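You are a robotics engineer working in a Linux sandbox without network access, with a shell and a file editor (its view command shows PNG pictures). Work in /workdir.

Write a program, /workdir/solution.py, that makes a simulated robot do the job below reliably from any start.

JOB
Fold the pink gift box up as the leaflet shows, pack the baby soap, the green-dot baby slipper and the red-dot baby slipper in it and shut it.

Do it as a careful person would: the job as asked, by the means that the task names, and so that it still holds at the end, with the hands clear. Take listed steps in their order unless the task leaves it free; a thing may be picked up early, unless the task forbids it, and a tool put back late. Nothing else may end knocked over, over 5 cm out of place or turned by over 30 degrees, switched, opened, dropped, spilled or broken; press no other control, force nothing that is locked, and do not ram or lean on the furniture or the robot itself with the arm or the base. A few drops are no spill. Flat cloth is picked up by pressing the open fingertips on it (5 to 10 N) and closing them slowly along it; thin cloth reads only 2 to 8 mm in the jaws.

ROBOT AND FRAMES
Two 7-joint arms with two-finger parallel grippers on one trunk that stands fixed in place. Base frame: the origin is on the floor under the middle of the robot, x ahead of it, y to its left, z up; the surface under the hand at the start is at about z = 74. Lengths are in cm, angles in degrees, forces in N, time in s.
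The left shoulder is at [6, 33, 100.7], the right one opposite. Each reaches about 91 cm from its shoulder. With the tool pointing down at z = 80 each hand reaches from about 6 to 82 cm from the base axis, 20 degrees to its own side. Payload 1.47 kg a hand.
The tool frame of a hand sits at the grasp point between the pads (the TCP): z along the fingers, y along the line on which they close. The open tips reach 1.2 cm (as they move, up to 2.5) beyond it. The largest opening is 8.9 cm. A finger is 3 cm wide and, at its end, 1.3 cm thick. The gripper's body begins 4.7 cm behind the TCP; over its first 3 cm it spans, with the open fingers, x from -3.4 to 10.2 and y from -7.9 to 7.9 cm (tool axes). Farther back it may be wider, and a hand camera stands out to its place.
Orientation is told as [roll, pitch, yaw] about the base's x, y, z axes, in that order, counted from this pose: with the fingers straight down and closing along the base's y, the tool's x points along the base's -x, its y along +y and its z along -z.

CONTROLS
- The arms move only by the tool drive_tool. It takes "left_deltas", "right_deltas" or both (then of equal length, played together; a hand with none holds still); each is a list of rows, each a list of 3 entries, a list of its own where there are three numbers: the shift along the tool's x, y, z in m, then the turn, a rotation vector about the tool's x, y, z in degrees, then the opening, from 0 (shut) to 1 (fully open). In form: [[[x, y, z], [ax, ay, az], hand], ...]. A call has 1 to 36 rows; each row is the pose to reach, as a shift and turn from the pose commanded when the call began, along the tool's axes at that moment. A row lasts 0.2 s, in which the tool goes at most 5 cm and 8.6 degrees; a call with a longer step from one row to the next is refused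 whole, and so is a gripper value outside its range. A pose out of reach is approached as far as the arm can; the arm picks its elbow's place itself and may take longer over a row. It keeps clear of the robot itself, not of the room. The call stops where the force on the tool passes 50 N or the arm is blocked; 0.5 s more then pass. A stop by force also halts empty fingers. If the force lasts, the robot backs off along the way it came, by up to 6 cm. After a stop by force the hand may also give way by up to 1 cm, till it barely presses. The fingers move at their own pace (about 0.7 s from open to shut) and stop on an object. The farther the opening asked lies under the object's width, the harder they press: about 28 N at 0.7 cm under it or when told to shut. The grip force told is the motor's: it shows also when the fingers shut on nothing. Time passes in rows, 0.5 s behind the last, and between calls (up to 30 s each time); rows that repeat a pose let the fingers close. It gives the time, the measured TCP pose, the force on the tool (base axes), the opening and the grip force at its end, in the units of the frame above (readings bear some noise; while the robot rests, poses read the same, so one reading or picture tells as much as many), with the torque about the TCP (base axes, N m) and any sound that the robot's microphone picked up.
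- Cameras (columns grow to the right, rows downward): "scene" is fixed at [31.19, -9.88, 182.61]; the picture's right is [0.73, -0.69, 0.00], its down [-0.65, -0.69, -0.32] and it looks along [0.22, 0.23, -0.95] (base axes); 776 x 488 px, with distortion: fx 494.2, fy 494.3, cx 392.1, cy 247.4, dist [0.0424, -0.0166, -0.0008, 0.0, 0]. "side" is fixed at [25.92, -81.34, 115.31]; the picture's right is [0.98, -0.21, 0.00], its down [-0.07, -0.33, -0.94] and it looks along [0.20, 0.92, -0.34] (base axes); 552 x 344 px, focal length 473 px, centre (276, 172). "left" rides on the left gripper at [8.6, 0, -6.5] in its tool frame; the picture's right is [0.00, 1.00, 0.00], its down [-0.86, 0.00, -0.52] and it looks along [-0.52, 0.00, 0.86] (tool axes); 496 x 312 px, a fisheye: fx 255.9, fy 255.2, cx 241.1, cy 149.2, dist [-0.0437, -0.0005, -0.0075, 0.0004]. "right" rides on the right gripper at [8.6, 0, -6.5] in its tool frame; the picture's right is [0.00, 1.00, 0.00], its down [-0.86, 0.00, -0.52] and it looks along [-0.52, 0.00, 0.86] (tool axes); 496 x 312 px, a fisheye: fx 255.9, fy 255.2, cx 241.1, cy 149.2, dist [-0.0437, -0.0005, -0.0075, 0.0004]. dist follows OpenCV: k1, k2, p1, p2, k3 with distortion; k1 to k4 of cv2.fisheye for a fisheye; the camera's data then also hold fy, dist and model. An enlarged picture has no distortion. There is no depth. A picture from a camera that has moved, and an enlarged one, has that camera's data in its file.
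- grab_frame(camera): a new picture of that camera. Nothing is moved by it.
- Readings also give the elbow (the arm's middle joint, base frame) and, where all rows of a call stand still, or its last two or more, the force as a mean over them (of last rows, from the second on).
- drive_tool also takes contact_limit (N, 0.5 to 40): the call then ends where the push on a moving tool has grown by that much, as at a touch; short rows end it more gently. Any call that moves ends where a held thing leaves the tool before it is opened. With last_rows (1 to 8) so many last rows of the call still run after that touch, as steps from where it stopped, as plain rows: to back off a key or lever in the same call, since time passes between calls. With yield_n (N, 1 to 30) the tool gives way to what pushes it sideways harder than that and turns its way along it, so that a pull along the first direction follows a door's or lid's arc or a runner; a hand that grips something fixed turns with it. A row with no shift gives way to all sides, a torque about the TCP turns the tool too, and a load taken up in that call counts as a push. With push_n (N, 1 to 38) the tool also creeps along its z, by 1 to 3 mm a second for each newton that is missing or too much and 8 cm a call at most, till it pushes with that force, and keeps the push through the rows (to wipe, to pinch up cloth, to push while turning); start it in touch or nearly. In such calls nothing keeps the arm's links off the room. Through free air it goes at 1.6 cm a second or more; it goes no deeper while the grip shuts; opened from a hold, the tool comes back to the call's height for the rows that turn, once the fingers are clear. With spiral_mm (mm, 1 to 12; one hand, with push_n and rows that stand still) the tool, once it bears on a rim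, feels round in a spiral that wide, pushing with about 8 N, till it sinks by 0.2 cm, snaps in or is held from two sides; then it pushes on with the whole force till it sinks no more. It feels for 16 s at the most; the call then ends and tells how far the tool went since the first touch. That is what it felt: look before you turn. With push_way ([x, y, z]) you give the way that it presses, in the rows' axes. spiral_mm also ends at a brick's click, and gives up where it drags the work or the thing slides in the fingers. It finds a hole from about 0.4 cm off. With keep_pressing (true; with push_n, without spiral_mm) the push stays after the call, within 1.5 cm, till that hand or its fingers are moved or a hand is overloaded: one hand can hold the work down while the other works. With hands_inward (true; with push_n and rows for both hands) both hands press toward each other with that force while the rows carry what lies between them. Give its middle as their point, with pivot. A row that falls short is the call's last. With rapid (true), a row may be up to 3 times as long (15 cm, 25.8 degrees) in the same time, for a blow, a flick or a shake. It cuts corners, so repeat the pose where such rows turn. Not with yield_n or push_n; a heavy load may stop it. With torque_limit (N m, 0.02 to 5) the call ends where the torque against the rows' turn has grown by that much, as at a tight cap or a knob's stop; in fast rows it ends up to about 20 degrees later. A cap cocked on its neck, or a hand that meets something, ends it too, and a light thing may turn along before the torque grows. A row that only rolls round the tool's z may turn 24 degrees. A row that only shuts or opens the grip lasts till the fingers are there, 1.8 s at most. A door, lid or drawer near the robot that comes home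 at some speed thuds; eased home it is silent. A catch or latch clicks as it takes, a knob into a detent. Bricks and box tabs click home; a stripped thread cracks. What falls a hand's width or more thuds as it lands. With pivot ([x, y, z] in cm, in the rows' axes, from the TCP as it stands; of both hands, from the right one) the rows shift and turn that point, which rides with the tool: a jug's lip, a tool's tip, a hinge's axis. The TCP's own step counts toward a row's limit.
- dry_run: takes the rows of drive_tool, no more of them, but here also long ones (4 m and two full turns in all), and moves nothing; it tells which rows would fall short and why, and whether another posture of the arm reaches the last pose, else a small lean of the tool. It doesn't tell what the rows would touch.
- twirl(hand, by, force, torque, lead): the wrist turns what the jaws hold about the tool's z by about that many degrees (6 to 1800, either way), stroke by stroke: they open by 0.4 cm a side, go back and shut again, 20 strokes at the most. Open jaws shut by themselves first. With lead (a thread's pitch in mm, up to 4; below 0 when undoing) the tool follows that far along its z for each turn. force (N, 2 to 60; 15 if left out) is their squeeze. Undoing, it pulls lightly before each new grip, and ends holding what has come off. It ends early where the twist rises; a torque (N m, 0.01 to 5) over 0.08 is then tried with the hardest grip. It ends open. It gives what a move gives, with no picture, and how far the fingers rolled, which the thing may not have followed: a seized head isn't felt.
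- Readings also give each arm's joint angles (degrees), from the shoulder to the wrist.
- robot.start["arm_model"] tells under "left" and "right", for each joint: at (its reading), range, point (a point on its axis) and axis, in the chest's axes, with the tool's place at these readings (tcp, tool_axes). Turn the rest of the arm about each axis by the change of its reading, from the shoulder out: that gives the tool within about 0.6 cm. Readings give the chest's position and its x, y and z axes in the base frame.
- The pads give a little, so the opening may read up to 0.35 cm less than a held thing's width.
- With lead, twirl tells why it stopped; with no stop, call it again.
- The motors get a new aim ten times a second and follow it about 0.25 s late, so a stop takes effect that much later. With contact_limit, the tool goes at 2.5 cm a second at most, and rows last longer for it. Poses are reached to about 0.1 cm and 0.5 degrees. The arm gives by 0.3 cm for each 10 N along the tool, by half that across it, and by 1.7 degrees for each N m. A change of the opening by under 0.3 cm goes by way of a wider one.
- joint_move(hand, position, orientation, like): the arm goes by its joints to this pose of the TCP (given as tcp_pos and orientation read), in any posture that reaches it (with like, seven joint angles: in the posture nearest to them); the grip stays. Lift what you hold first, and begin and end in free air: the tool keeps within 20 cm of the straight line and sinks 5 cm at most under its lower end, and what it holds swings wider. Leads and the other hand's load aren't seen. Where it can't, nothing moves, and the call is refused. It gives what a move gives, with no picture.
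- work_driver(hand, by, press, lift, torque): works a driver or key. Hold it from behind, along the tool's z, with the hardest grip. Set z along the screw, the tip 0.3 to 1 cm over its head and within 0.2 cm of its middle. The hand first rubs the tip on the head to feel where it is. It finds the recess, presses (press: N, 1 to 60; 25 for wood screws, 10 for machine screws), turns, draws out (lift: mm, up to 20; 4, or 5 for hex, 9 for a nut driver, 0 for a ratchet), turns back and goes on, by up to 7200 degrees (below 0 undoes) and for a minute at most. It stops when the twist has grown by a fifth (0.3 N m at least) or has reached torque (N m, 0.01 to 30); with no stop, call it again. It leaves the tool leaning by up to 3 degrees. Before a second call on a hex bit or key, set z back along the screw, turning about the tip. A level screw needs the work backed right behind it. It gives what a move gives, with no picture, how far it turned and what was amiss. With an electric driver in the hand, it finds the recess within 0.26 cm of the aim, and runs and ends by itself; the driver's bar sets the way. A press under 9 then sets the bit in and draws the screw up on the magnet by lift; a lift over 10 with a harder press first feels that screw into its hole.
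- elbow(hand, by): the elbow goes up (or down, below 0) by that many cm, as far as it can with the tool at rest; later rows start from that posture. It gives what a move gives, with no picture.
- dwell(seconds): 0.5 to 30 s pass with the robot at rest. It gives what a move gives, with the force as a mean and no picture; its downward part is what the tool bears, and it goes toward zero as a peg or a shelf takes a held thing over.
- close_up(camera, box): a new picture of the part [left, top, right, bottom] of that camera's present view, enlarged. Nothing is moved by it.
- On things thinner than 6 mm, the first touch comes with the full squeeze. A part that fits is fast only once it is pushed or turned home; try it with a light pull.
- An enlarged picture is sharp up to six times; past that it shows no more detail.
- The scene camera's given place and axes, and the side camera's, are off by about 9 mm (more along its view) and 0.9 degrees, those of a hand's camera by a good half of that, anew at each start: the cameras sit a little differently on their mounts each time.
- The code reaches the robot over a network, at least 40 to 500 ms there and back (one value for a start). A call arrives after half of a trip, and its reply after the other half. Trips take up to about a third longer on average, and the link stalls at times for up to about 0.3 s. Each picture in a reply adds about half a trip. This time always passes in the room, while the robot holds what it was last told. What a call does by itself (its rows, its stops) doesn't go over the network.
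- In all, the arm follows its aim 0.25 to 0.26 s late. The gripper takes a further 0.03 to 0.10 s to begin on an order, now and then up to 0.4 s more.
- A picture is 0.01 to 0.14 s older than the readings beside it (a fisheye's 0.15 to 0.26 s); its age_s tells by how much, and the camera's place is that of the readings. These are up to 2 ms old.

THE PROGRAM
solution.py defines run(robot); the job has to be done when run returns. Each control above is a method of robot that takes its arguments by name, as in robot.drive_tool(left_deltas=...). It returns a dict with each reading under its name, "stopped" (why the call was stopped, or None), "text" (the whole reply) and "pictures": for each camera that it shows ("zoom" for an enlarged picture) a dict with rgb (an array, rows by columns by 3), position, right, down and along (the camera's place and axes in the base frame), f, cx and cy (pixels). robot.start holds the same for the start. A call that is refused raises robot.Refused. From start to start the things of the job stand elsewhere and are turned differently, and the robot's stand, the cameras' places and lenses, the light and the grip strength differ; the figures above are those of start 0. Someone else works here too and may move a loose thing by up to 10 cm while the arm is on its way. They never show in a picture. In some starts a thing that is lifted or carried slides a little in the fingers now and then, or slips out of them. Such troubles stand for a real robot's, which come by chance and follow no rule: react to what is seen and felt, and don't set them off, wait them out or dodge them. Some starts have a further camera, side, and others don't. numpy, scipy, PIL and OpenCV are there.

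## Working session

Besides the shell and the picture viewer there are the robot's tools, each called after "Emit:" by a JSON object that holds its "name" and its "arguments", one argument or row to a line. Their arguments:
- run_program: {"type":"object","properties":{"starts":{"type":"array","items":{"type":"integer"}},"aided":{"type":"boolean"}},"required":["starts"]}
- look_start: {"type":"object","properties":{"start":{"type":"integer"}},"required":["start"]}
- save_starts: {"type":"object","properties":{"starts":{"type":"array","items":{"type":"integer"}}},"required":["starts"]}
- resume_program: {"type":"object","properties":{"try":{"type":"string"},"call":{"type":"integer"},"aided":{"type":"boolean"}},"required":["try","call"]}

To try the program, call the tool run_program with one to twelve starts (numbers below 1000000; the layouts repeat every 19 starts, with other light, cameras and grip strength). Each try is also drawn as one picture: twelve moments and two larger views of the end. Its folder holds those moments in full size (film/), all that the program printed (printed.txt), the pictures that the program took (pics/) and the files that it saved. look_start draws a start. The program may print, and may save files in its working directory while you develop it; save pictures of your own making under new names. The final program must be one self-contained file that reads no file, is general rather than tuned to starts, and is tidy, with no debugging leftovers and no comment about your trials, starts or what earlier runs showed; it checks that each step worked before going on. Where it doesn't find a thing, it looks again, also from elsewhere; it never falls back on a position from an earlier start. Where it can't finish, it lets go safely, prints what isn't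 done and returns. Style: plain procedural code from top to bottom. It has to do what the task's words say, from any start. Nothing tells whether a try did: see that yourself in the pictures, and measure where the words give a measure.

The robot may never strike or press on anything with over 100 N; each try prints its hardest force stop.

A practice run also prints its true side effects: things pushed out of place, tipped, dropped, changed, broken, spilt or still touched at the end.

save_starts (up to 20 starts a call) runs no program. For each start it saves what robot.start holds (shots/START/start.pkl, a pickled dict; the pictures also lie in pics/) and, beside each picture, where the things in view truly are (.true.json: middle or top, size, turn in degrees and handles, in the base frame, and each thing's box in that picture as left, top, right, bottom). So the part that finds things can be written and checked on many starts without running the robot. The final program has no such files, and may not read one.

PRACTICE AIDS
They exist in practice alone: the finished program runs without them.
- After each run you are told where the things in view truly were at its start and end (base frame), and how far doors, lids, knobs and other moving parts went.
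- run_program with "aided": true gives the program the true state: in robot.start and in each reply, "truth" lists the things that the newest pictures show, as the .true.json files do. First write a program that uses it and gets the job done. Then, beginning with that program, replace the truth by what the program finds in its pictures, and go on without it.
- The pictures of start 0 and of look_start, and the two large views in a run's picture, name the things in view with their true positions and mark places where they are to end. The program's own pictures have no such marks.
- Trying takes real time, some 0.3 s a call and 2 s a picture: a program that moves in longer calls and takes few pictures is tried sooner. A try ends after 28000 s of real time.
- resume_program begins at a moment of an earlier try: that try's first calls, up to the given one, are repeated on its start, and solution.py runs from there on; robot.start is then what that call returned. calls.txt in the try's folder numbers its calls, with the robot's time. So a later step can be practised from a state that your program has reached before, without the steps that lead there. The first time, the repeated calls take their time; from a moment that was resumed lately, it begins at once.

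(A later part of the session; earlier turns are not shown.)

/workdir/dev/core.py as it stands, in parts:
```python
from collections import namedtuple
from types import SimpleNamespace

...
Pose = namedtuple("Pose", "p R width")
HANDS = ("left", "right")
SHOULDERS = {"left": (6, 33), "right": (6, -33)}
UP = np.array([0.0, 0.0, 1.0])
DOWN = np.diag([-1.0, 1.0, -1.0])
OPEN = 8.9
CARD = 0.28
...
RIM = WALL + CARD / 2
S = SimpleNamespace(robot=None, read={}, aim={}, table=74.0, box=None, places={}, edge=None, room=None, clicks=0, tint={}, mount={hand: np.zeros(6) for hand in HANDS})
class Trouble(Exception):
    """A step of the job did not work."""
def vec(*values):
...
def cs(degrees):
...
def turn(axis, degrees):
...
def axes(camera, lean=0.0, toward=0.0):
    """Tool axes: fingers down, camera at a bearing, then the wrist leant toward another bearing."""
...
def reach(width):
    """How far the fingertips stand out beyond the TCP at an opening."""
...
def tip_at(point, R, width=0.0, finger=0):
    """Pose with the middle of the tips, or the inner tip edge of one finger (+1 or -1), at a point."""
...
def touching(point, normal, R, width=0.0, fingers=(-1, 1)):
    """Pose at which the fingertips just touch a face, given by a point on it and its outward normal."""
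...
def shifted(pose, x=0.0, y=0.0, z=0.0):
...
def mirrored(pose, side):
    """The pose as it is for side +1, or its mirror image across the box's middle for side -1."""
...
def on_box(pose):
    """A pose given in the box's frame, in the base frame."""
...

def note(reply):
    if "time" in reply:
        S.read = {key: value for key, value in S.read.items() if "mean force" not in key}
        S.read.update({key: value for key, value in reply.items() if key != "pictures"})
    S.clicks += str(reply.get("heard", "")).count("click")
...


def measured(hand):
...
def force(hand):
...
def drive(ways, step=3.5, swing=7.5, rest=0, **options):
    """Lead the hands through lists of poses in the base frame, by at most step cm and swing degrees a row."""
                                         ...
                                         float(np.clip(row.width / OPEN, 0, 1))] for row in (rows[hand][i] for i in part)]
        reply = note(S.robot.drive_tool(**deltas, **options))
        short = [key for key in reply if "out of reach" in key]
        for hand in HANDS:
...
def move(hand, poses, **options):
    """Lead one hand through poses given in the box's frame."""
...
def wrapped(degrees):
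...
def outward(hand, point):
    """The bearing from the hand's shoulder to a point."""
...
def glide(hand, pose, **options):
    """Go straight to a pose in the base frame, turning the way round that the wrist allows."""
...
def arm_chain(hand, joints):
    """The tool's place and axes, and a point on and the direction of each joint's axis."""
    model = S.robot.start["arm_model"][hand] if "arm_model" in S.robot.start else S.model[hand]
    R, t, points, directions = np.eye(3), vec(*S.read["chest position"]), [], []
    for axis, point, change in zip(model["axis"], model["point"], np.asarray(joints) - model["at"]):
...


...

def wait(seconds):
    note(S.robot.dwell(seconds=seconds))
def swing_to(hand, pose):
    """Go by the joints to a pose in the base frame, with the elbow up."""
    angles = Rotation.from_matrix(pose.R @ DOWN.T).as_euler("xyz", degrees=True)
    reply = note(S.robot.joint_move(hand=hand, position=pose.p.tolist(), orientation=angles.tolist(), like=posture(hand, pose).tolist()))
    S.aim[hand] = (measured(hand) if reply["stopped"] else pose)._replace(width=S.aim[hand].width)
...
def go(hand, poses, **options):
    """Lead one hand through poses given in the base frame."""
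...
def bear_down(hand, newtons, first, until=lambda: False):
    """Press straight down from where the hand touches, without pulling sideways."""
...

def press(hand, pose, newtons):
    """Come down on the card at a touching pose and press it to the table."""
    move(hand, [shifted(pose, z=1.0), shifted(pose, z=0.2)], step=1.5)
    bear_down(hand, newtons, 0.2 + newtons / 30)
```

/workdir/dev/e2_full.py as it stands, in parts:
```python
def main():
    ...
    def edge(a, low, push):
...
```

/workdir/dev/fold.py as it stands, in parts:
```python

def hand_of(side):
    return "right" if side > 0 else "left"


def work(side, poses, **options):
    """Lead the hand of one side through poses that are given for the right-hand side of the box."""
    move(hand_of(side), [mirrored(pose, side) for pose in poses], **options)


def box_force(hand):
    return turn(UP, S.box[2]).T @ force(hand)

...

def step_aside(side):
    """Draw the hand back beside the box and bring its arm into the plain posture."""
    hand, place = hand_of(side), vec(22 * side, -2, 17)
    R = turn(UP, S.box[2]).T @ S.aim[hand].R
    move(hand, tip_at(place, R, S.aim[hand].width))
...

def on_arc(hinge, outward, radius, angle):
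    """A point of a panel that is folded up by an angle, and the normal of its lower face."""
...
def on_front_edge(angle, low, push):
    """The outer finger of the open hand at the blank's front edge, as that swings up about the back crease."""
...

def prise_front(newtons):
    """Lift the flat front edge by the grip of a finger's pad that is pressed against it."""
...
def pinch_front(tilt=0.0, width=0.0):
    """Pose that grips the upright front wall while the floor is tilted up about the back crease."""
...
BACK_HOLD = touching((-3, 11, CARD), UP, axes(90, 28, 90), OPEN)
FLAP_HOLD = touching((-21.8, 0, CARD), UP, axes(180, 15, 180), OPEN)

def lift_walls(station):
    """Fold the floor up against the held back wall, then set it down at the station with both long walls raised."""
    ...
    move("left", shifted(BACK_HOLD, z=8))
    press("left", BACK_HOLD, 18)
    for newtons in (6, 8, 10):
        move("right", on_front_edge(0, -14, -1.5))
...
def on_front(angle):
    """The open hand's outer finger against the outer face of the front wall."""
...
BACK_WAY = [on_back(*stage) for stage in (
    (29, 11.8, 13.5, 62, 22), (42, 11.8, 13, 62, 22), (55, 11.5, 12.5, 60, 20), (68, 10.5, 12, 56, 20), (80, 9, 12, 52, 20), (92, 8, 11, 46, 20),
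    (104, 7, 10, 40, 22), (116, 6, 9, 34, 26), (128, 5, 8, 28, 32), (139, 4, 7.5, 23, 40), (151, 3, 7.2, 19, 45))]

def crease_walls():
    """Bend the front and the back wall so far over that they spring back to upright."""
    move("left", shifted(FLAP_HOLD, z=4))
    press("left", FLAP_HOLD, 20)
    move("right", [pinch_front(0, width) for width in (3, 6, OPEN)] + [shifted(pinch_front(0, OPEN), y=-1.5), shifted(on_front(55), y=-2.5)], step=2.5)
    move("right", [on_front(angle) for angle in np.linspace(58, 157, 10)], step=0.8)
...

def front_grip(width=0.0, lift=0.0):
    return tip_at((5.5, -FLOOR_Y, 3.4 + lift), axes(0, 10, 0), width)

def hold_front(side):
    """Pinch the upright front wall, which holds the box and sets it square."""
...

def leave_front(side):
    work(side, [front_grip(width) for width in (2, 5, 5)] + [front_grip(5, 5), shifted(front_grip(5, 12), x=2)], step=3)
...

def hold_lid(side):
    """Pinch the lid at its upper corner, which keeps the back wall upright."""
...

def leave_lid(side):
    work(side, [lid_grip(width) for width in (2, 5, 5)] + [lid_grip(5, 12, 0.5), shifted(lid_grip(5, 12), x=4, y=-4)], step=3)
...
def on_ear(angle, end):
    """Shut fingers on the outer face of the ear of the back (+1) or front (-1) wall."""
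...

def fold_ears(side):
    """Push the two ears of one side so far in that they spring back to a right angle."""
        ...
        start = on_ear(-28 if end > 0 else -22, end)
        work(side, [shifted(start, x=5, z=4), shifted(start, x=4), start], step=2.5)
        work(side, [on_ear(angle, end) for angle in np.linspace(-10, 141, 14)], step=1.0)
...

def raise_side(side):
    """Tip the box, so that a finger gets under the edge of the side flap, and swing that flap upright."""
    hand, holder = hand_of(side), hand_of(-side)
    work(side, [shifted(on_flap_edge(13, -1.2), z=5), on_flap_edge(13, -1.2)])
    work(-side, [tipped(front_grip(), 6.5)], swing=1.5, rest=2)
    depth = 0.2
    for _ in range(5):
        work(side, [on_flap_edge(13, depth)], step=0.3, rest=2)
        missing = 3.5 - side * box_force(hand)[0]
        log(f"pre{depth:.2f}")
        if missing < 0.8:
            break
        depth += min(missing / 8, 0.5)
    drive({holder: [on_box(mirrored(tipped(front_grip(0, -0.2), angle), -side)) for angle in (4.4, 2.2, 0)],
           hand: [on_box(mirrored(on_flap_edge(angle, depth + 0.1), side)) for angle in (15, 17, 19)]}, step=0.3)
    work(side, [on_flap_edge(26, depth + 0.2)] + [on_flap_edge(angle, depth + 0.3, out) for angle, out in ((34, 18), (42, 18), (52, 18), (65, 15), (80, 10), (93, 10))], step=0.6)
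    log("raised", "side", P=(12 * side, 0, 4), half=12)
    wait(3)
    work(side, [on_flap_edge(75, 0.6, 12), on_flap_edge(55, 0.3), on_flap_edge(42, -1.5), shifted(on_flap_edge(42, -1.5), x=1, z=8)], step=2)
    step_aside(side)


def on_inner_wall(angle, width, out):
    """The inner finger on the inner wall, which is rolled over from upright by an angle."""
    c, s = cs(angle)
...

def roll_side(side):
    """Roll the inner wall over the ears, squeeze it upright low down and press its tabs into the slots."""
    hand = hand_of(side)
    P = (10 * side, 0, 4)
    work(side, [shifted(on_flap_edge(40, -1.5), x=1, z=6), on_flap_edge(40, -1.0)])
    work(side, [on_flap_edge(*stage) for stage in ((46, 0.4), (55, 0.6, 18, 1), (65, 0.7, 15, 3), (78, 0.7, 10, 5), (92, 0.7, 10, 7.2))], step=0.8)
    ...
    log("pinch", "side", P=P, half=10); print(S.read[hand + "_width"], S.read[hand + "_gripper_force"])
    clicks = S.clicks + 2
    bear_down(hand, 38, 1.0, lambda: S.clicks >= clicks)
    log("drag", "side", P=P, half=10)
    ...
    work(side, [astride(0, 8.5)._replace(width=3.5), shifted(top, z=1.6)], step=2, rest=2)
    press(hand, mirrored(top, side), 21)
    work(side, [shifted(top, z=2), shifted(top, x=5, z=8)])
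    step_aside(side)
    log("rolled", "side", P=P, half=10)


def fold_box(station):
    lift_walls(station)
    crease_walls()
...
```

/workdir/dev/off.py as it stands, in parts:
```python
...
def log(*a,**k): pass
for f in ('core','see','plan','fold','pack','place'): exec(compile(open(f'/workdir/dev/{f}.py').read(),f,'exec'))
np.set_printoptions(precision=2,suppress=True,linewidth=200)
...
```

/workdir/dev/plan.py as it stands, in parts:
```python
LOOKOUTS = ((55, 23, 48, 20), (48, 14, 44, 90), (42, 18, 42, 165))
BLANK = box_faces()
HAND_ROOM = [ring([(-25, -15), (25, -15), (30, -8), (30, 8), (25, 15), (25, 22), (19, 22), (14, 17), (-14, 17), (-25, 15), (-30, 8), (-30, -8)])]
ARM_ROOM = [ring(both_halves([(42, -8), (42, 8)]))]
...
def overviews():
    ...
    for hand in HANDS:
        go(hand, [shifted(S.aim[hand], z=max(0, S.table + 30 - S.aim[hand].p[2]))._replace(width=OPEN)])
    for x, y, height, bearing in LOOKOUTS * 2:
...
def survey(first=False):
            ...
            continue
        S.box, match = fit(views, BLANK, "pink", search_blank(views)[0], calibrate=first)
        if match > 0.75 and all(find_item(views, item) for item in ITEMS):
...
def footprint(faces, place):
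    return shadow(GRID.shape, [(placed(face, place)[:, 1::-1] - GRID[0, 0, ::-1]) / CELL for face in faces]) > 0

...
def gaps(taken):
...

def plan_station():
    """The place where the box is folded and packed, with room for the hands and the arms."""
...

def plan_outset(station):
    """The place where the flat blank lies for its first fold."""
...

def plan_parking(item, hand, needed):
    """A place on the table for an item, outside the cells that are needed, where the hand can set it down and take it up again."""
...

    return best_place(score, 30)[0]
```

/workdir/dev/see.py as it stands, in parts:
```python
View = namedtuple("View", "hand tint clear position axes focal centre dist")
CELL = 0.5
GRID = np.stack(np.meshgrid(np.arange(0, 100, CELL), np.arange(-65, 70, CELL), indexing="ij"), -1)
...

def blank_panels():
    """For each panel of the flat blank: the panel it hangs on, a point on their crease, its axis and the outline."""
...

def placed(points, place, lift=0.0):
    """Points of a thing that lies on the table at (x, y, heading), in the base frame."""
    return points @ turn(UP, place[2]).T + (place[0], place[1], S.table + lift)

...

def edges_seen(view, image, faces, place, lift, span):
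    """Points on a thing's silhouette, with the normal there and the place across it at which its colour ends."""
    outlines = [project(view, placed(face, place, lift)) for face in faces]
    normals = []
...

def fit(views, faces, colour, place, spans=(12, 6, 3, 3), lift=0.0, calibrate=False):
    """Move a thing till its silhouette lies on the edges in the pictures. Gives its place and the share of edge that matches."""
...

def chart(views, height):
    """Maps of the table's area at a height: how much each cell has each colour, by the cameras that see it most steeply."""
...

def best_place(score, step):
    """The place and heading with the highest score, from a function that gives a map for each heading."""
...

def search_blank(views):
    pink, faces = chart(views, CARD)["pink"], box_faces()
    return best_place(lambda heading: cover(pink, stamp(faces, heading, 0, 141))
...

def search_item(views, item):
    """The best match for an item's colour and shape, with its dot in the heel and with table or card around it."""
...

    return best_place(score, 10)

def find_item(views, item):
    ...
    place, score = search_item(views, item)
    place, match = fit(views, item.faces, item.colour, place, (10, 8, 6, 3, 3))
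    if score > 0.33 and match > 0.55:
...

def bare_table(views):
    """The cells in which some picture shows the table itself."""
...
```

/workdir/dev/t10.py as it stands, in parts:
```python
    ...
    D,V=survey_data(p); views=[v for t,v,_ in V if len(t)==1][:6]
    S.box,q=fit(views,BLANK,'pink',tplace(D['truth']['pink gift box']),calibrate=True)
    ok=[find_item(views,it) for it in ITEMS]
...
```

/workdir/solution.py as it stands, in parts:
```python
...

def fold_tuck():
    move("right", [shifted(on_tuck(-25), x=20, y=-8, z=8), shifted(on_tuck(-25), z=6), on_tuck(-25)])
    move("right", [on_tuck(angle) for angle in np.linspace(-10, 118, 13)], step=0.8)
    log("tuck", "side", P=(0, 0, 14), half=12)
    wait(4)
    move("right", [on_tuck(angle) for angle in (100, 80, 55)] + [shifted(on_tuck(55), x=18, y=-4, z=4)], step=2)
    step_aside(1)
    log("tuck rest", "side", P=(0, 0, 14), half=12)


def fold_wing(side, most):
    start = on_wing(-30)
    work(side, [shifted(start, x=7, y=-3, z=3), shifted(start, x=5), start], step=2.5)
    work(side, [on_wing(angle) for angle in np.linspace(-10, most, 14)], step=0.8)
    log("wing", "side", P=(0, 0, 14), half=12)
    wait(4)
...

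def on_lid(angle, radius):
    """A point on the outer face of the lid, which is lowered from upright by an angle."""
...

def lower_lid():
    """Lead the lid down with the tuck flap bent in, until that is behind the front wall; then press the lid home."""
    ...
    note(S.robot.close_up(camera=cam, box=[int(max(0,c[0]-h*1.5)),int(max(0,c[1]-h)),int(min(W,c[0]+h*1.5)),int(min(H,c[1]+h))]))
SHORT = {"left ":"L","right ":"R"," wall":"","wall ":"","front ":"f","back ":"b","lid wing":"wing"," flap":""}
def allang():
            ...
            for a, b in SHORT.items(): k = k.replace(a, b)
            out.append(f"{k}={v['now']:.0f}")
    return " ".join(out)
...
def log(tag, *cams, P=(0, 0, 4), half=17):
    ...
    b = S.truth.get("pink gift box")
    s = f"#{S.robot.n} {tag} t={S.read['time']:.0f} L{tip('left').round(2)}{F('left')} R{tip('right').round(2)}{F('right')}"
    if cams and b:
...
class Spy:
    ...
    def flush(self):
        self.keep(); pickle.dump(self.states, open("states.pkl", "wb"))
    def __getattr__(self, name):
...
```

```bash
cd /workdir/dev; mkdir -p old; cp core.py see.py fold.py pack.py place.py plan.py aid.py old/; mv e?.py e1?.py e2_full.py g?.py fold_old.py lib?.py t[1-7].py t9.py place.py old/
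python3 - <<'E'
s=open('core.py').read()
s=s.replace('''S.robot.start["arm_model"][hand] if "arm_model" in S.robot.start else S.model[hand]''','''S.robot.start["arm_model"][hand]''')
s=s.replace('''def note(reply):''','''def in_box(place):
    """A place on the table, in the box's frame."""
    return (*(turn(UP, -S.box[2])[:2, :2] @ np.subtract(place[:2], S.box[:2])), wrapped(place[2] - S.box[2]))


def note(reply):''')
s=s.replace('''def wait(seconds):''','''def hand_of(side):
    return "right" if side > 0 else "left"


def rise(hand, height, width):
    """Set the fingers, then go straight up till the TCP is at least so high above the table."""
    here = S.aim[hand]._replace(width=width)
    go(hand, [here] * 3 + [shifted(here, z=max(0, S.table + height - here.p[2]))])


def wait(seconds):''')
open('core.py','w').write(s)

s=open('see.py').read()
a=s.index('def blank_panels'); b=s.index('SOLE =')
s=s[:a]+'''BLANK = [ring(both_halves([(10.5, -12.24), (13.6, -11.8), (16, -10.4), (16, -6.6), (16.92, -6.28), (17.2, -5.85), (23.5, -5.55), (23.5, 5.55), (17.2, 5.85),
                           (16.92, 6.28), (16, 6.6), (16, 10.4), (13.6, 11.8), (10.5, 12.3), (12, 13.4), (13.1, 14.5), (14.1, 16), (14.9, 17.5), (14.9, 21.7),
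                           (9.7, 23.5), (9.25, 24.2), (9.25, 27.6), (8.6, 29.0), (7.1, 29.66)]), CARD)]
BOX = [ring(both_halves([(10.97, -6.3), (10.97, 6.3)]), z) for z in (0.1, 2, 4, RIM + 0.2)]
'''+s[b:]
s=s.replace('''def placed(points, place, lift=0.0):
    """Points of a thing that lies on the table at (x, y, heading), in the base frame."""
    return points @ turn(UP, place[2]).T + (place[0], place[1], S.table + lift)''','''def placed(points, place):
    """Points of a thing in the base frame. Its place is x, y, its heading and, if it is lifted, its height above the table."""
    return points @ turn(UP, place[2]).T + (place[0], place[1], S.table + sum(place[3:]))''')
s=s.replace('def edges_seen(view, image, faces, place, lift, span)','def edges_seen(view, image, faces, place, span)').replace('placed(face, place, lift)','placed(face, place)')
a=s.index('def fit('); b=s.index('def chart')
s=s[:a]+'''def fit(views, faces, colour, place, spans=(12, 8, 6, 3, 3), calibrate=False):
    """Move a thing till its silhouette lies on the edges in the pictures. Gives its place and the share of edge that matches."""
    images, n = [likeness(view, colour) for view in views], len(place)
    values = np.r_[place, S.mount["left"], S.mount["right"]] if calibrate else vec(*place)
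    for span in spans:
        edges = [edges_seen(view, image, faces, values[:n], span) for view, image in zip(views, images)]
        if sum(len(edge[0]) for edge in edges) < 15:
            return tuple(place), 0.0

        def misses(values):
            mounts = dict(zip(HANDS, values[n:].reshape(-1, 6)))
            return np.concatenate([(project(view, placed(points, values[:n]), mounts.get(view.hand)) * normals).sum(1) - across
                                   for view, (points, normals, across, _) in zip(views, edges)])

        values = least_squares(lambda values: np.r_[misses(values), values[n:], 0.05 * (values[:n] - place)], values, loss="cauchy", f_scale=span / 4).x
        S.mount.update(zip(HANDS, values[n:].reshape(-1, 6)))
    return tuple(values[:n]), (np.abs(misses(values)) < 0.7 * spans[-1]).sum() / sum(edge[3] for edge in edges)


'''+s[b:]
a=s.index('def best_place'); b=s.index('def search_item')
s=s[:a]+'''def best_place(score, headings):
    """The place with the highest score, and that score, from a function that gives a map for each heading."""
    found = []
    for heading in headings:
        values = score(heading)
        found.append((values.max(), (*GRID[np.unravel_index(values.argmax(), values.shape)], heading)))
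    return max(found)[::-1]


def search_blank(views):
    pink = chart(views, CARD)["pink"]

    def score(heading):
        body = stamp(BLANK, heading, 0, 141)
        return cover(pink, body) - cover(pink, grown(body, 3) & ~body)

    return best_place(score, range(-180, 180, 5))[0]


def search_box(views):
    """The best match for the folded box, with bare table in front of it and at its sides."""
    maps, apron = chart(views, RIM / 2), [ring(both_halves([(17, -11), (17, 3)]))]
    return best_place(lambda heading: cover(maps["pink"], stamp(BOX, heading)) * cover(maps["table"], stamp(apron, heading) & ~stamp(BOX, heading, 1.5)),
                      S.box[2] + np.arange(-45, 46, 5))[0]


'''+s[b:]
s=s.replace("return best_place(score, 10)","return best_place(score, range(-180, 180, 10))")
s=s.replace("place, (10, 8, 6, 3, 3))","place)")
s=s.replace('''def bare_table''','''def colour_share(view, faces, colour, place):
    """How much of a thing's silhouette has its colour."""
    inside = shadow(view.clear.shape, [project(view, placed(face, place)) for face in faces]) & view.clear
    return (likeness(view, colour)[inside > 0] > 0.35).sum() / max(inside.sum(), 200)


def bare_table''')
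open('see.py','w').write(s)

s=open('plan.py').read()
s=s.replace("BLANK = box_faces()\n","").replace("search_blank(views)[0]","search_blank(views)").replace("best_place(score, 30)","best_place(score, range(0, 180, 30))")
s=s.replace("""go(hand, [shifted(S.aim[hand], z=max(0, S.table + 30 - S.aim[hand].p[2]))._replace(width=OPEN)])""","rise(hand, 30, OPEN)")
open('plan.py','w').write(s)
E
cat > carry.py <<'E'


def around(place, height, camera, opening):
    """Fingers on both sides of an item whose underside is at a height above the table."""
    return tip_at((place[0], place[1], S.table + height + 1.1), axes(camera, 8, camera), 5.0)._replace(width=opening)


def holds_item(hand):
    return S.aim[hand].width == GRIP and S.read[hand + "_width"] > GRIP + 0.8


def camera_bearing(hand, place):
    """Of the two ways to grip an item across, the one that suits the wrist and keeps the camera off the wall."""
    def cost(camera):
        room = S.room.flat[away_from(place[:2] + 11 * vec(*cs(camera))).argmin()]
        return max(abs(wrapped(camera - outward(hand, place))) - 125, 0) ** 2 / 200 + np.clip(3 - room, 0, 5)

    return min((place[2] + 90, place[2] - 90), key=cost)


def pick(hand, item, height):
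    """Come down on an item, looking at it twice on the way, and lift it. Gives the bearing of the hand's camera."""
    place = S.places[item.name]
    glide(hand, around(place, 13, camera_bearing(hand, place), OPEN))
    if not find_item([look(hand)], item):
        raise Trouble(f"the {item.name} is not where it was")
    place = S.places[item.name]
    camera = camera_bearing(hand, place)
    glide(hand, around(place, 13, camera, OPEN))
    go(hand, [around(place, 4.5, camera, OPEN)])
    place, match = fit([look(hand)], item.faces, item.colour, place, CLOSE_SPANS)
    if match < 0.5:
        raise Trouble(f"the {item.name} is not under the hand")
    camera += wrapped(2 * (place[2] + 90 - camera)) / 2
    go(hand, [around(place, 3.5, camera, 7.4)], rest=1)
    go(hand, [around(place, 0, camera, 7.4)], contact_limit=6)
    go(hand, [around(place, 0, camera, opening) for opening in (6, 5.3, 4.6, GRIP)], rest=3)
    go(hand, [around(place, z, camera, GRIP) for z in (1, height)], step=2)
    if not holds_item(hand):
        raise Trouble(f"the {item.name} is not between the fingers")
    return camera


def release(hand, height):
    rise(hand, height, min(S.read[hand + "_width"] + 1.0, OPEN))


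def set_down(hand, item, place, height):
    """Carry an item at a height to a place on the table and let go of it there."""
    camera = camera_bearing(hand, place)
    glide(hand, around(place, height, camera, GRIP))
    drive({hand: [around(place, 0, camera, GRIP)]}, contact_limit=4)
    release(hand, 12)
    S.places[item.name] = place


def park(item, needed):
    """Move an item out of the way."""
    hand = min(HANDS, key=lambda hand: np.hypot(*np.subtract(S.places[item.name][:2], SHOULDERS[hand])))
    place = plan_parking(item, hand, needed)
    pick(hand, item, 4.5)
    set_down(hand, item, place, 4.5)


def on_blank(place, bearing):
    """Shut fingers on the flat blank, at a bearing from its middle."""
    return touching(placed(vec(0, 5.5, CARD), place) + 11 * vec(*cs(bearing), 0), UP, axes(bearing, 10, bearing))


def blank_is_there(hands):
    """Look again from close by, and note where exactly the blank lies."""
    place, match = fit([look(hand) for hand in hands], BLANK, "pink", S.box)
    x, y, heading = in_box(place)
    S.box = place
    return match > 0.55 and np.hypot(x, y) < 1.5 and abs(heading) < 5


def slide_blank(way):
    """Press the blank with both hands and slide it along a way, as far as it turns by 50 degrees."""
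    swing = way[-1, 2] - way[0, 2]
    way = way[np.abs(way[:, 2] - way[0, 2]) <= abs(swing) / np.ceil(abs(swing) / 50 + 1e-6) + 2.6]
    middle = (way[0, 2] + way[-1, 2]) / 2
    ways = {hand: [on_blank(place, bearing + place[2] - middle) for place in way] for hand, bearing in zip(HANDS, (90, -90))}
    for hand in HANDS:
        swing_to(hand, shifted(ways[hand][0], z=20))
    drive({hand: [shifted(ways[hand][0], z=7)] for hand in HANDS})
    if not blank_is_there(HANDS):
        return
    for hand in HANDS:
        press(hand, ways[hand][0], 10)
    stopped = drive({hand: [shifted(pose, *(S.aim[hand].p - ways[hand][0].p)) for pose in ways[hand]] for hand in HANDS}, step=1.2, swing=4, rest=1)
    drive({hand: [shifted(S.aim[hand], z=z) for z in (1, 10)] for hand in HANDS})
    if stopped:
        raise Trouble(f"the blank could not be slid: {stopped}")


def lay_out(station):
    """Clear the items from where the box is worked on, and slide the blank to where it can be folded."""
    for _ in range(12):
        outset = plan_outset(station)
        x, y, heading = in_box(outset)
        ready = abs(x) < 4 and -3 < y < 1.5 and abs(heading) < 7
        way = np.array([S.box]) if ready else plan_way(outset)
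        swept = np.any([footprint(BLANK, place) for place in way], axis=0)
        needed = gaps(swept & ~grown(footprint(BLANK, S.box), 0.5) | footprint(HAND_ROOM, station))
        in_the_way = [item for item in ITEMS if needed[item_cells([item])].min() < 0.9]
        if ready and not in_the_way:
            return
        try:
            for item in in_the_way:
                park(item, swept | footprint(HAND_ROOM, station))
            if not in_the_way:
                slide_blank(way)
        except Trouble as trouble:
            print(f"Trying again, as {trouble}.")
            let_go()
        survey()
    raise Trouble("the blank could not be laid out for folding")


def let_go():
    """Lower whatever item is held till it rests, open the fingers and draw the hands up."""
    for hand in HANDS:
        if holds_item(hand):
            drive({hand: [shifted(S.aim[hand], z=S.table + 3.4 - S.aim[hand].p[2])]}, contact_limit=4)
        release(hand, 15)
E
sed -i 's/^OPEN = 8.9/OPEN, GRIP = 8.9, 1.8/' core.py
sed -i 's/^CELL = 0.5/CELL = 0.5\nCLOSE_SPANS = (30, 20, 12, 8, 6)/' see.py
python3 - <<'E'
import re
s=open('/workdir/dev/core.py').read()
a=s.index('def press(')
s=s[:a]+'''def press(hand, pose, newtons):
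    """Come down on the card at a touching pose in the base frame and press on it."""
    go(hand, [shifted(pose, z=1.0), shifted(pose, z=0.2)], step=1.5)
    bear_down(hand, newtons, 0.2 + newtons / 30)
'''
open('/workdir/dev/core.py','w').write(s)

s=open('/workdir/dev/fold.py').read()
s=s.replace('''def hand_of(side):
    return "right" if side > 0 else "left"


''','')
s=re.sub(r'\n *log\(.*','',s)
s=s.replace('    P = (10 * side, 0, 4)\n','')
s=s.replace('press("left", BACK_HOLD, 18)','press("left", on_box(BACK_HOLD), 18)').replace('press("left", FLAP_HOLD, 20)','press("left", on_box(FLAP_HOLD), 20)').replace('press(hand, mirrored(top, side), 21)','press(hand, on_box(mirrored(top, side)), 21)')
s=s.replace('''def on_arc(''','''def bears_on_card(hand, seconds):
    """Keep still while a crease sets, and feel whether the panel pushes back."""
    wait(seconds)
    return np.linalg.norm(force(hand)) > 0.6


def crease(side, panel, approach, push, seconds, retreat):
    """Push a panel so far over that it springs back to about a right angle."""
    for _ in range(2):
        work(side, approach, step=2.5)
        work(side, push, step=0.9)
        felt = bears_on_card(hand_of(side), seconds)
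        work(side, retreat, step=1.8)
        if felt:
            return
    raise Trouble(f"the {panel} could not be folded")


def on_arc(''')
a=s.index('def lift_walls'); b=s.index('    for newtons in (6, 8, 10):')
s=s[:a]+'''def hold_blank():
    """Hold the flat blank down by its back wall. Gives whether it still lies where it was seen."""
    swing_to("left", Pose(vec(45, 24, S.table + 26), on_box(BACK_HOLD).R, OPEN))
    swing_to("right", Pose(vec(40, -18, S.table + 26), on_box(on_front_edge(0, 0, 0)).R, OPEN))
    move("left", shifted(BACK_HOLD, z=8))
    move("right", on_front_edge(0, -14, -1.5))
    press("left", on_box(BACK_HOLD), 18)
    return blank_is_there(["right"])


def lift_walls(station):
    """Fold the floor up against the held back wall, then set it down at the station with both long walls raised."""
'''+s[b:]
a=s.index('''    move("right", [pinch_front(0, width) for width in (3, 6, OPEN)]'''); b=s.index('def front_grip')
s=s[:a]+'''    move("right", [pinch_front(0, width) for width in (3, 6, OPEN)] + [shifted(pinch_front(0, OPEN), y=-1.5)], step=2.5)
    crease(1, "front wall", [shifted(on_front(55), y=-2.5)], [on_front(angle) for angle in np.linspace(58, 157, 10)], 6,
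           [on_front(angle) for angle in (135, 120, 100, 80)] + [shifted(on_front(70), y=-1.5, z=z) for z in (0, 9)])
    crease(1, "back wall", [tip_at((22, 3, 16), axes(60, 30, 0)), shifted(BACK_WAY[0], x=7, z=4), shifted(BACK_WAY[0], x=6)], BACK_WAY, 6,
           BACK_WAY[-2:2:-1] + [shifted(BACK_WAY[3], x=7, y=1)])
    step_aside(1)


'''+s[b:]
a=s.index('''        work(side, [shifted(start, x=5, z=4), shifted(start, x=4), start], step=2.5)'''); b=s.index('''    step_aside(side)


def across_wall''')
s=s[:a]+'''        crease(side, "ear", [shifted(start, x=5, z=4), shifted(start, x=4), start], [on_ear(angle, end) for angle in np.linspace(-10, 141, 14)], 4,
               [on_ear(angle, end) for angle in (120, 100, 80, 60)] + [shifted(on_ear(60, end), x=7, z=4)])
'''+s[b:]
a=s.index('def raise_side'); b=s.index('def on_inner_wall')
s=s[:a]+'''def raise_side(side):
    """Tip the box, so that a finger gets under the edge of the side flap, and swing that flap upright."""
    hand, holder = hand_of(side), hand_of(-side)
    for newtons in (3.5, 4.5, 5.5):
        work(side, [shifted(on_flap_edge(13, -1.2), z=5), on_flap_edge(13, -1.2)])
        work(-side, [tipped(front_grip(), 6.5)], swing=1.5, rest=2)
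        depth = 0.0
        for _ in range(6):
            work(side, [on_flap_edge(13, depth)], step=0.3, rest=2)
            missing = newtons - side * box_force(hand)[0]
            if missing < 0.8:
                break
            depth += min(missing / 9, 0.4)
        drive({holder: [on_box(mirrored(tipped(front_grip(0, -0.2), angle), -side)) for angle in (4.4, 2.2, 0)],
               hand: [on_box(mirrored(on_flap_edge(angle, depth + 0.1), side)) for angle in (15, 17, 19)]}, step=0.3)
        work(side, [on_flap_edge(26, depth + 0.2)] + [on_flap_edge(angle, depth + 0.3, out) for angle, out in ((34, 18), (42, 18), (52, 18), (65, 15), (80, 10), (93, 10))], step=0.6)
        felt = bears_on_card(hand, 3)
        work(side, [on_flap_edge(75, 0.6, 12), on_flap_edge(55, 0.3), on_flap_edge(42, -1.5), shifted(on_flap_edge(42, -1.5), x=1, z=8)], step=2)
        if felt:
            return step_aside(side)
    raise Trouble("a side wall could not be raised")


'''+s[b:]
s=s.replace('''    clicks = S.clicks + 2
''','''    if not 0.45 < S.read[hand + "_width"] < 1.4:
        raise Trouble("an inner wall did not roll over")
    clicks = S.clicks + 2
''')
s=s.replace('''    work(side, [shifted(top, z=2), shifted(top, x=5, z=8)])
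    step_aside(side)
''','''    work(side, [shifted(top, z=2), shifted(top, x=5, z=8)])
    step_aside(side)
    if S.clicks < clicks - 1:
        raise Trouble("the tabs of an inner wall did not click into their slots")
''')
s=s.replace('''def fold_box(station):
    lift_walls(station)''','''def fold_box():
    survey(first=True)
    station = plan_station()
    for _ in range(3):
        lay_out(station)
        if hold_blank():
            break
        survey()
    else:
        raise Trouble("the blank could not be held down")
    lift_walls(station)''')
open('/workdir/dev/fold.py','w').write(s)

s=open('/workdir/dev/pack.py').read()
s=re.sub(r'\n *log\(.*','',s)
a=s.index('def fold_tuck'); b=s.index('def on_lid(')
s=s[:a]+'''def fold_tuck():
    start = on_tuck(-25)
    crease(1, "tuck flap", [shifted(start, x=20, y=-8, z=8), shifted(start, z=6), start], [on_tuck(angle) for angle in np.linspace(-10, 118, 13)], 4,
           [on_tuck(angle) for angle in (100, 80, 55)] + [shifted(on_tuck(55), x=18, y=-4, z=4)])
    step_aside(1)


def fold_wing(side, most):
    start = on_wing(-30)
    crease(side, "lid's wing", [shifted(start, x=7, y=-3, z=3), shifted(start, x=5), start], [on_wing(angle) for angle in np.linspace(-10, most, 14)], 4,
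           [on_wing(angle) for angle in (120, 100, 80, 60)] + [shifted(on_wing(60), x=6, z=2)])
    step_aside(side)


'''+s[b:]
s='''

def over_box(x, y, height, opening, camera=-90):
    """The pose that holds an item at a place in the box's frame, by default with the camera away from the lid."""
    return around(placed(vec(x, y, 0), S.box), height, S.box[2] + camera, opening)


def find_box(view):
    """Note where the folded box stands, from a picture that shows its front and its sides."""
    place, match = fit([view], BOX, "pink", S.box, CLOSE_SPANS)
    if match < 0.4:
        place, match = fit([view], BOX, "pink", search_box([view]), CLOSE_SPANS)
    if match < 0.4:
        raise Trouble("the box is not where it was")
    S.box = place


def look_into_box(side):
    """Bring the empty hand over the box, note where that stands and give the picture."""
    hand = hand_of(side)
    glide(hand, over_box(0, -5, 16, OPEN))
    view = look(hand)
    find_box(view)
    return view


def round_lid(side, ys, opening):
    """Pass beside the box, wide of the lid's wings."""
    for y in ys:
        glide(hand_of(side), over_box(29 * side, y, 9 if opening == GRIP else 13, opening, -90 - 50 * side))


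def put_in(side, item):
    """Bring the held item over its spot, see how it sits in the fingers, lower it and let go."""
    hand, (x, y, drop) = hand_of(side), item.spot
    glide(hand, over_box(x, -4, 9, GRIP))
    go(hand, [over_box(x, -2, 8, GRIP)])
    view, held = look(hand), placed(vec(x, -2, 0), S.box)
    guesses = [(*held[:2], S.box[2] + heading, 8) for heading in (0, 180)]
    place, match = max((fit([view], item.faces, item.colour, guess, CLOSE_SPANS) for guess in guesses), key=lambda found: found[1])
    slid, sagged = in_box(place)[1] + 2, 8 - place[3]
    if not holds_item(hand) or match < 0.5 or abs(slid) > 2.2 or sagged > 1.2:
        raise Trouble(f"the {item.name} has slipped in the fingers")
    find_box(view)
    go(hand, [over_box(x, y - slid - 1, 8, GRIP), over_box(x, y - slid, 7.5, GRIP)], step=1.2)
    drive({hand: [over_box(x, y - slid, CARD + drop, GRIP)]}, step=0.5, contact_limit=4)
    if measured(hand).p[2] > over_box(x, y, 3.3, GRIP).p[2] or not holds_item(hand):
        raise Trouble(f"the {item.name} did not go down into the box")
    release(hand, 11)


def lies_in_box(view, item):
    """Whether the item is at its spot, or else anywhere on the box's floor."""
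    spot = placed(vec(*item.spot[:2], 0), S.box)
    if colour_share(view, item.faces, item.colour, (*spot[:2], S.box[2], CARD)) > 0.55:
        return True
    return find_item([view], item) and (np.abs(in_box(S.places[item.name])[:2]) < (8.5, 4.5)).all()


def pack(item):
    for _ in range(4):
        origin = S.places[item.name]
        x, y, _ = in_box(origin)
        side = 1 if x > 0 else -1
        hand, detour = hand_of(side), [-7, y] if y > 0 else [-7]
        try:
            round_lid(side, detour, OPEN)
            pick(hand, item, 9)
            round_lid(side, detour[::-1], GRIP)
            put_in(side, item)
        except Trouble as trouble:
            print(f"Trying again, as {trouble}.")
            rise(hand, 13, GRIP if holds_item(hand) else S.aim[hand].width)
            if holds_item(hand):
                round_lid(side, detour, GRIP)
                set_down(hand, item, origin, 9)
            if abs(in_box((*S.aim[hand].p[:2], 0))[0]) > 12:
                round_lid(side, detour[::-1], OPEN)
        packed = lies_in_box(look_into_box(side), item)
        step_aside(side)
        if packed:
            return
        found = any(find_item(views, item) for views in overviews())
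        for side in (1, -1):
            glide(hand_of(side), over_box(27 * side, -7, 30, OPEN, -90 - 50 * side))
            step_aside(side)
        if not found:
            break
    raise Trouble(f"the {item.name} could not be put into the box")
'''+s+'''

def lid_is_down():
    """Whether the box, seen from the side, has the outline of a shut one."""
    return fit([look("right")], BOX, "pink", S.box, CLOSE_SPANS)[1] > 0.75


def shut_box():
    hold_lid(-1)
    fold_tuck()
    fold_wing(1, 141)
    hold_front(1)
    leave_lid(-1)
    fold_wing(-1, 152)
    leave_front(1)
    look_into_box(1)
    step_aside(1)
    lower_lid()
    if not lid_is_down():
        raise Trouble("the lid did not stay shut")
'''
open('/workdir/dev/pack.py','w').write(s)
E
cat > main.py <<'E'


def run(robot):
    S.robot = robot
    note(robot.start)
    S.aim = {hand: measured(hand)._replace(width=OPEN) for hand in HANDS}
    steps = [("fold the box", fold_box)] + [(f"pack the {item.name}", partial(pack, item)) for item in ITEMS] + [("shut the box", shut_box)]
    for done, (_, step) in enumerate(steps):
        try:
            step()
        except (Trouble, robot.Refused) as trouble:
            print(f"Stopped, as {trouble}. Not done: {'; '.join(name for name, _ in steps[done:])}.")
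            with suppress(Trouble, robot.Refused):
                let_go()
            return
    print("The box is folded, packed and shut.")
E
sed -i 's/^from types import SimpleNamespace/from contextlib import suppress\nfrom functools import partial\nfrom types import SimpleNamespace/' core.py
cat > aid.py <<'E'


# ---------------- development helpers
import pickle, traceback, time as _time
np.set_printoptions(precision=2, suppress=True, linewidth=250)
S.truth = {}
S.pics = {}
LOG = open("log.txt", "w")
KEPT = []
def say(*a):
    print(*a, file=LOG, flush=True)
_print = print
def print(*a, **k):
    _print(*a, **k)
    if "file" not in k: _print("PRINT", *a, file=LOG, flush=True)
_note = note
def note(reply):
    for t in (reply.get("truth") or []):
        S.truth[t["name"].replace("pink gift box ", "")] = t
    for k, v in reply.items():
        if "out of reach" in k or "heard" in k or (k == "stopped" and v): say(f"  !! #{S.robot.n}", k, v)
    for k, v in (reply.get("pictures") or {}).items(): S.pics[k] = v
    return _note(reply)
def _project(pic, P):
    P=np.asarray(P,float)-np.asarray(pic['position'],float)
    x=P@np.asarray(pic['right']); y=P@np.asarray(pic['down']); z=P@np.asarray(pic['along'])
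    return np.array([pic['f']*x/z+pic['cx'],pic['f']*y/z+pic['cy']])
def tlook(cam="side", P=(0, 0, 6), half=17):
    if cam not in S.pics:
        try: note(S.robot.grab_frame(camera=cam))
        except S.robot.Refused: return tlook("scene", P, half)
    pic = S.pics[cam]; P = on_box(Pose(vec(*P), np.eye(3), 0)).p if S.box else vec(45, 0, 76)
    c = _project(pic, P); h = half*pic["f"]/np.linalg.norm(P-pic["position"]); H,W = pic["rgb"].shape[:2]
    note(S.robot.close_up(camera=cam, box=[int(max(0,c[0]-h*1.5)),int(max(0,c[1]-h)),int(min(W,c[0]+h*1.5)),int(min(H,c[1]+h))]))
SHORT = {"left ":"L","right ":"R"," wall":"","wall ":"","front ":"f","back ":"b","lid wing":"wing"," flap":""}
def allang():
    out = []
    for k, v in sorted(S.truth.items()):
        if "now" in v and abs(v["now"]) > 1.5:
            for a, b in SHORT.items(): k = k.replace(a, b)
            out.append(f"{k}={v['now']:.0f}")
    return " ".join(out)
def _R(): return turn(UP, S.box[2] if S.box else 0).T
def _O(): return vec(S.box[0], S.box[1], S.table) if S.box else vec(0, 0, S.table)
def tip(hand):
    m = measured(hand); return _R() @ (m.p + m.R @ vec(0, 0, reach(m.width)) - _O())
def tight(s): return s.replace("[ ", "[").replace("  ", " ").replace("  ", " ").replace("  ", " ")
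def state():
    b = S.truth.get("pink gift box")
    if not b or not S.box: return ""
    return f" box{(_R() @ (vec(*b['centre']) - _O())).round(1)} {wrapped(b['yaw']-S.box[2]):.0f}/{b['tilt']} " + allang()
def log(tag, *cams, **k):
    for cam in cams: tlook(cam, **k)
    say(tight(f"#{S.robot.n} {tag} t={S.read['time']:.0f}" + (state() if cams else "")))
def fmt(a):
    if isinstance(a, Item): return a.name[:5]
    if isinstance(a, (tuple, np.ndarray)) and np.size(np.array(a, object)) < 6:
        return "(" + " ".join(fmt(b) for b in a) + ")"
    if isinstance(a, (float, np.floating)): return f"{a:.2f}"
    if isinstance(a, (str, int, bool, np.bool_, np.integer)) or a is None: return str(a)
    return "."
def traced(name, *cams):
    f = globals()[name]
    def g(*a, **k):
        if name not in QUIET: say(f"> #{S.robot.n} {name}", *[fmt(b) for b in a if fmt(b) != "."])
        r = f(*a, **k)
        if r is not None and not isinstance(r, View): say(tight(f"  #{S.robot.n} {name} {' '.join(fmt(b) for b in a if isinstance(b, (str, Item)))} = {fmt(r) if not (isinstance(r, tuple) and isinstance(r[0], tuple)) else fmt(r[0]) + ' ' + fmt(r[1])}"))
        if cams and (PICS or name in ALWAYS): log(name, *cams)
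        if name == STOP: raise SystemExit
        return r
    globals()[name] = g
QUIET = ("fit", "search_item", "plan_station", "plan_outset", "plan_parking", "colour_share", "bears_on_card", "search_box", "blank_is_there", "lid_is_down", "lies_in_box")
ALWAYS = ()
for _n in QUIET + ("survey", "park", "pick", "slide_blank", "hold_blank", "hold_front", "hold_lid", "leave_front", "leave_lid", "crease", "put_in", "lay_out", "prise_front", "look_into_box"): traced(_n)
for _n in ("lift_walls", "crease_walls", "fold_ears", "raise_side", "roll_side", "pack", "fold_tuck", "fold_wing", "lower_lid"): traced(_n, "side")
_view_of = view_of
def view_of(hand, picture):
    KEPT.append((S.robot.n, hand, {k: v for k, v in picture.items()}, dict(S.read), dict(S.truth), S.box, {h: m.copy() for h, m in S.mount.items()}))
    return _view_of(hand, picture)
class Spy:
    def __init__(self, robot, n):
        self._r = robot; self.start = dict(robot.start); self.Refused = robot.Refused; self.n = n; self.states = {}
        self.start.setdefault("arm_model", S.model)
    def keep(self):
        self.states[self.n] = pickle.dumps({k: ({h: tuple(p) for h, p in v.items()} if k == "aim" else v) for k, v in vars(S).items() if k not in ("robot", "model", "pics", "room") and not k.startswith("_")})
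    def flush(self):
        self.keep(); self.states["room"] = S.room; pickle.dump(self.states, open("states.pkl", "wb")); pickle.dump(KEPT, open("views.pkl", "wb"))
    def __getattr__(self, name):
        f = getattr(self._r, name)
        def g(**kw):
            self.keep(); self.n += 1
            r = f(**kw)
            if name in ("drive_tool", "joint_move", "dwell") and not (name == "dwell" and kw["seconds"] < 1):
                old = S.read; S.read = {**{k: v for k, v in old.items() if "mean force" not in k}, **r}
                hands = [h for h in HANDS if h + "_deltas" in kw or kw.get("hand") == h] or HANDS
                say(tight(f"    . #{self.n} {name[:5]} t={r['time']:.0f} " + " ".join(f"{h[0].upper()}{tip(h).round(2)} F{(_R() @ force(h)).round(1)} w{S.read[h + '_width']} j{np.round(S.read[h + '_joint angles']).astype(int)}" for h in hands)))
                S.read = old
            return r
        return g
_run = run
def run(robot):
    spy = Spy(robot, RESUME[0] if RESUME else 0)
    try:
        if RESUME:
            S.robot = spy
            st = pickle.loads(RESUME[1]); st["aim"] = {h: Pose(*p) for h, p in st["aim"].items()}
            vars(S).update(st); S.room = RESUME[2] and np.frombuffer(__import__("zlib").decompress(RESUME[2]), np.int8).reshape(GRID.shape[:2]).astype(np.float32) / 2; note(robot.start)
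            try: main()
            except Trouble as e: print("TROUBLE", e); log("trouble", "side")
        else:
            _run(spy)
    except SystemExit:
        pass
    except Exception:
        print(traceback.format_exc())
    finally:
        spy.flush()
E
cat > mk.py <<'E'
#!/usr/bin/env python3
# mk.py final | mk.py dev [STOP] [nopics] | mk.py resume RUN CALL 'code'
import sys, glob, pickle, py_compile, os, zlib, numpy as np
os.chdir('/workdir/dev')
src=''.join(open(p).read() for p in ('core.py','see.py','plan.py','carry.py','fold.py','pack.py','main.py'))
mode=sys.argv[1]
if mode!='final':
    src+='\n'+open('model.py').read()+open('aid.py').read()
    res=None; stop=None
    if mode=='resume':
        d=sorted(glob.glob('/workdir/runs/'+sys.argv[2]+'*'))[-1]; st=pickle.load(open(d+'/states.pkl','rb')); n=int(sys.argv[3])
        res=(n,st[n],None if st['room'] is None else zlib.compress(np.clip(st['room']*2,-100,100).round().astype(np.int8).tobytes()))
        code=sys.argv[4]
        src+=open(code).read() if code.endswith('.py') else '\ndef main():\n    '+code+'\n'
    elif len(sys.argv)>2 and sys.argv[2]!='-': stop=sys.argv[2]
    src+=f'\nRESUME = {res!r}\nSTOP = {stop!r}\nPICS = {"nopics" not in sys.argv}\n'
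open('/workdir/solution.py','w').write(src); py_compile.compile('/workdir/solution.py',doraise=True); print('ok',len(src.splitlines()))
E
sed -i "s/'see','plan','fold','pack','place'/'see','plan','carry','fold','pack'/" off.py
sed -i "s/box_faces()/BLANK/" t8.py; python3 t10.py 066; python3 mk.py dev lay_out
```

```text
066_start19 True 30.0 [48.  7.] [42.  4.] fix 3.0 12.0  baby  -3.3->[59. 42. 60.] gap 3.2 fix 8.4 green -6.3->[42.  42.5 90. ] gap 3.0 fix 8.3 red-d 1.0->[ 39.5 -28.5  90. ] gap 3.0 fix 4.0 3.0
066_start22 True 35.0 [48. 13.] [43.5 13. ] fix 3.0 12.0  green -11.0->[61.  46.5 60. ] gap 3.2 fix 9.0 red-d 0.5->[ 78.5 -24.  150. ] gap 3.2 fix 1.5 5.4
066_start36 True 20.0 [48.  12.5] [36.  10.5] fix 3.0 3.5  green -14.5->[ 36.  47. 120.] gap 3.3 fix 8.5 1.0
ok 1342
```

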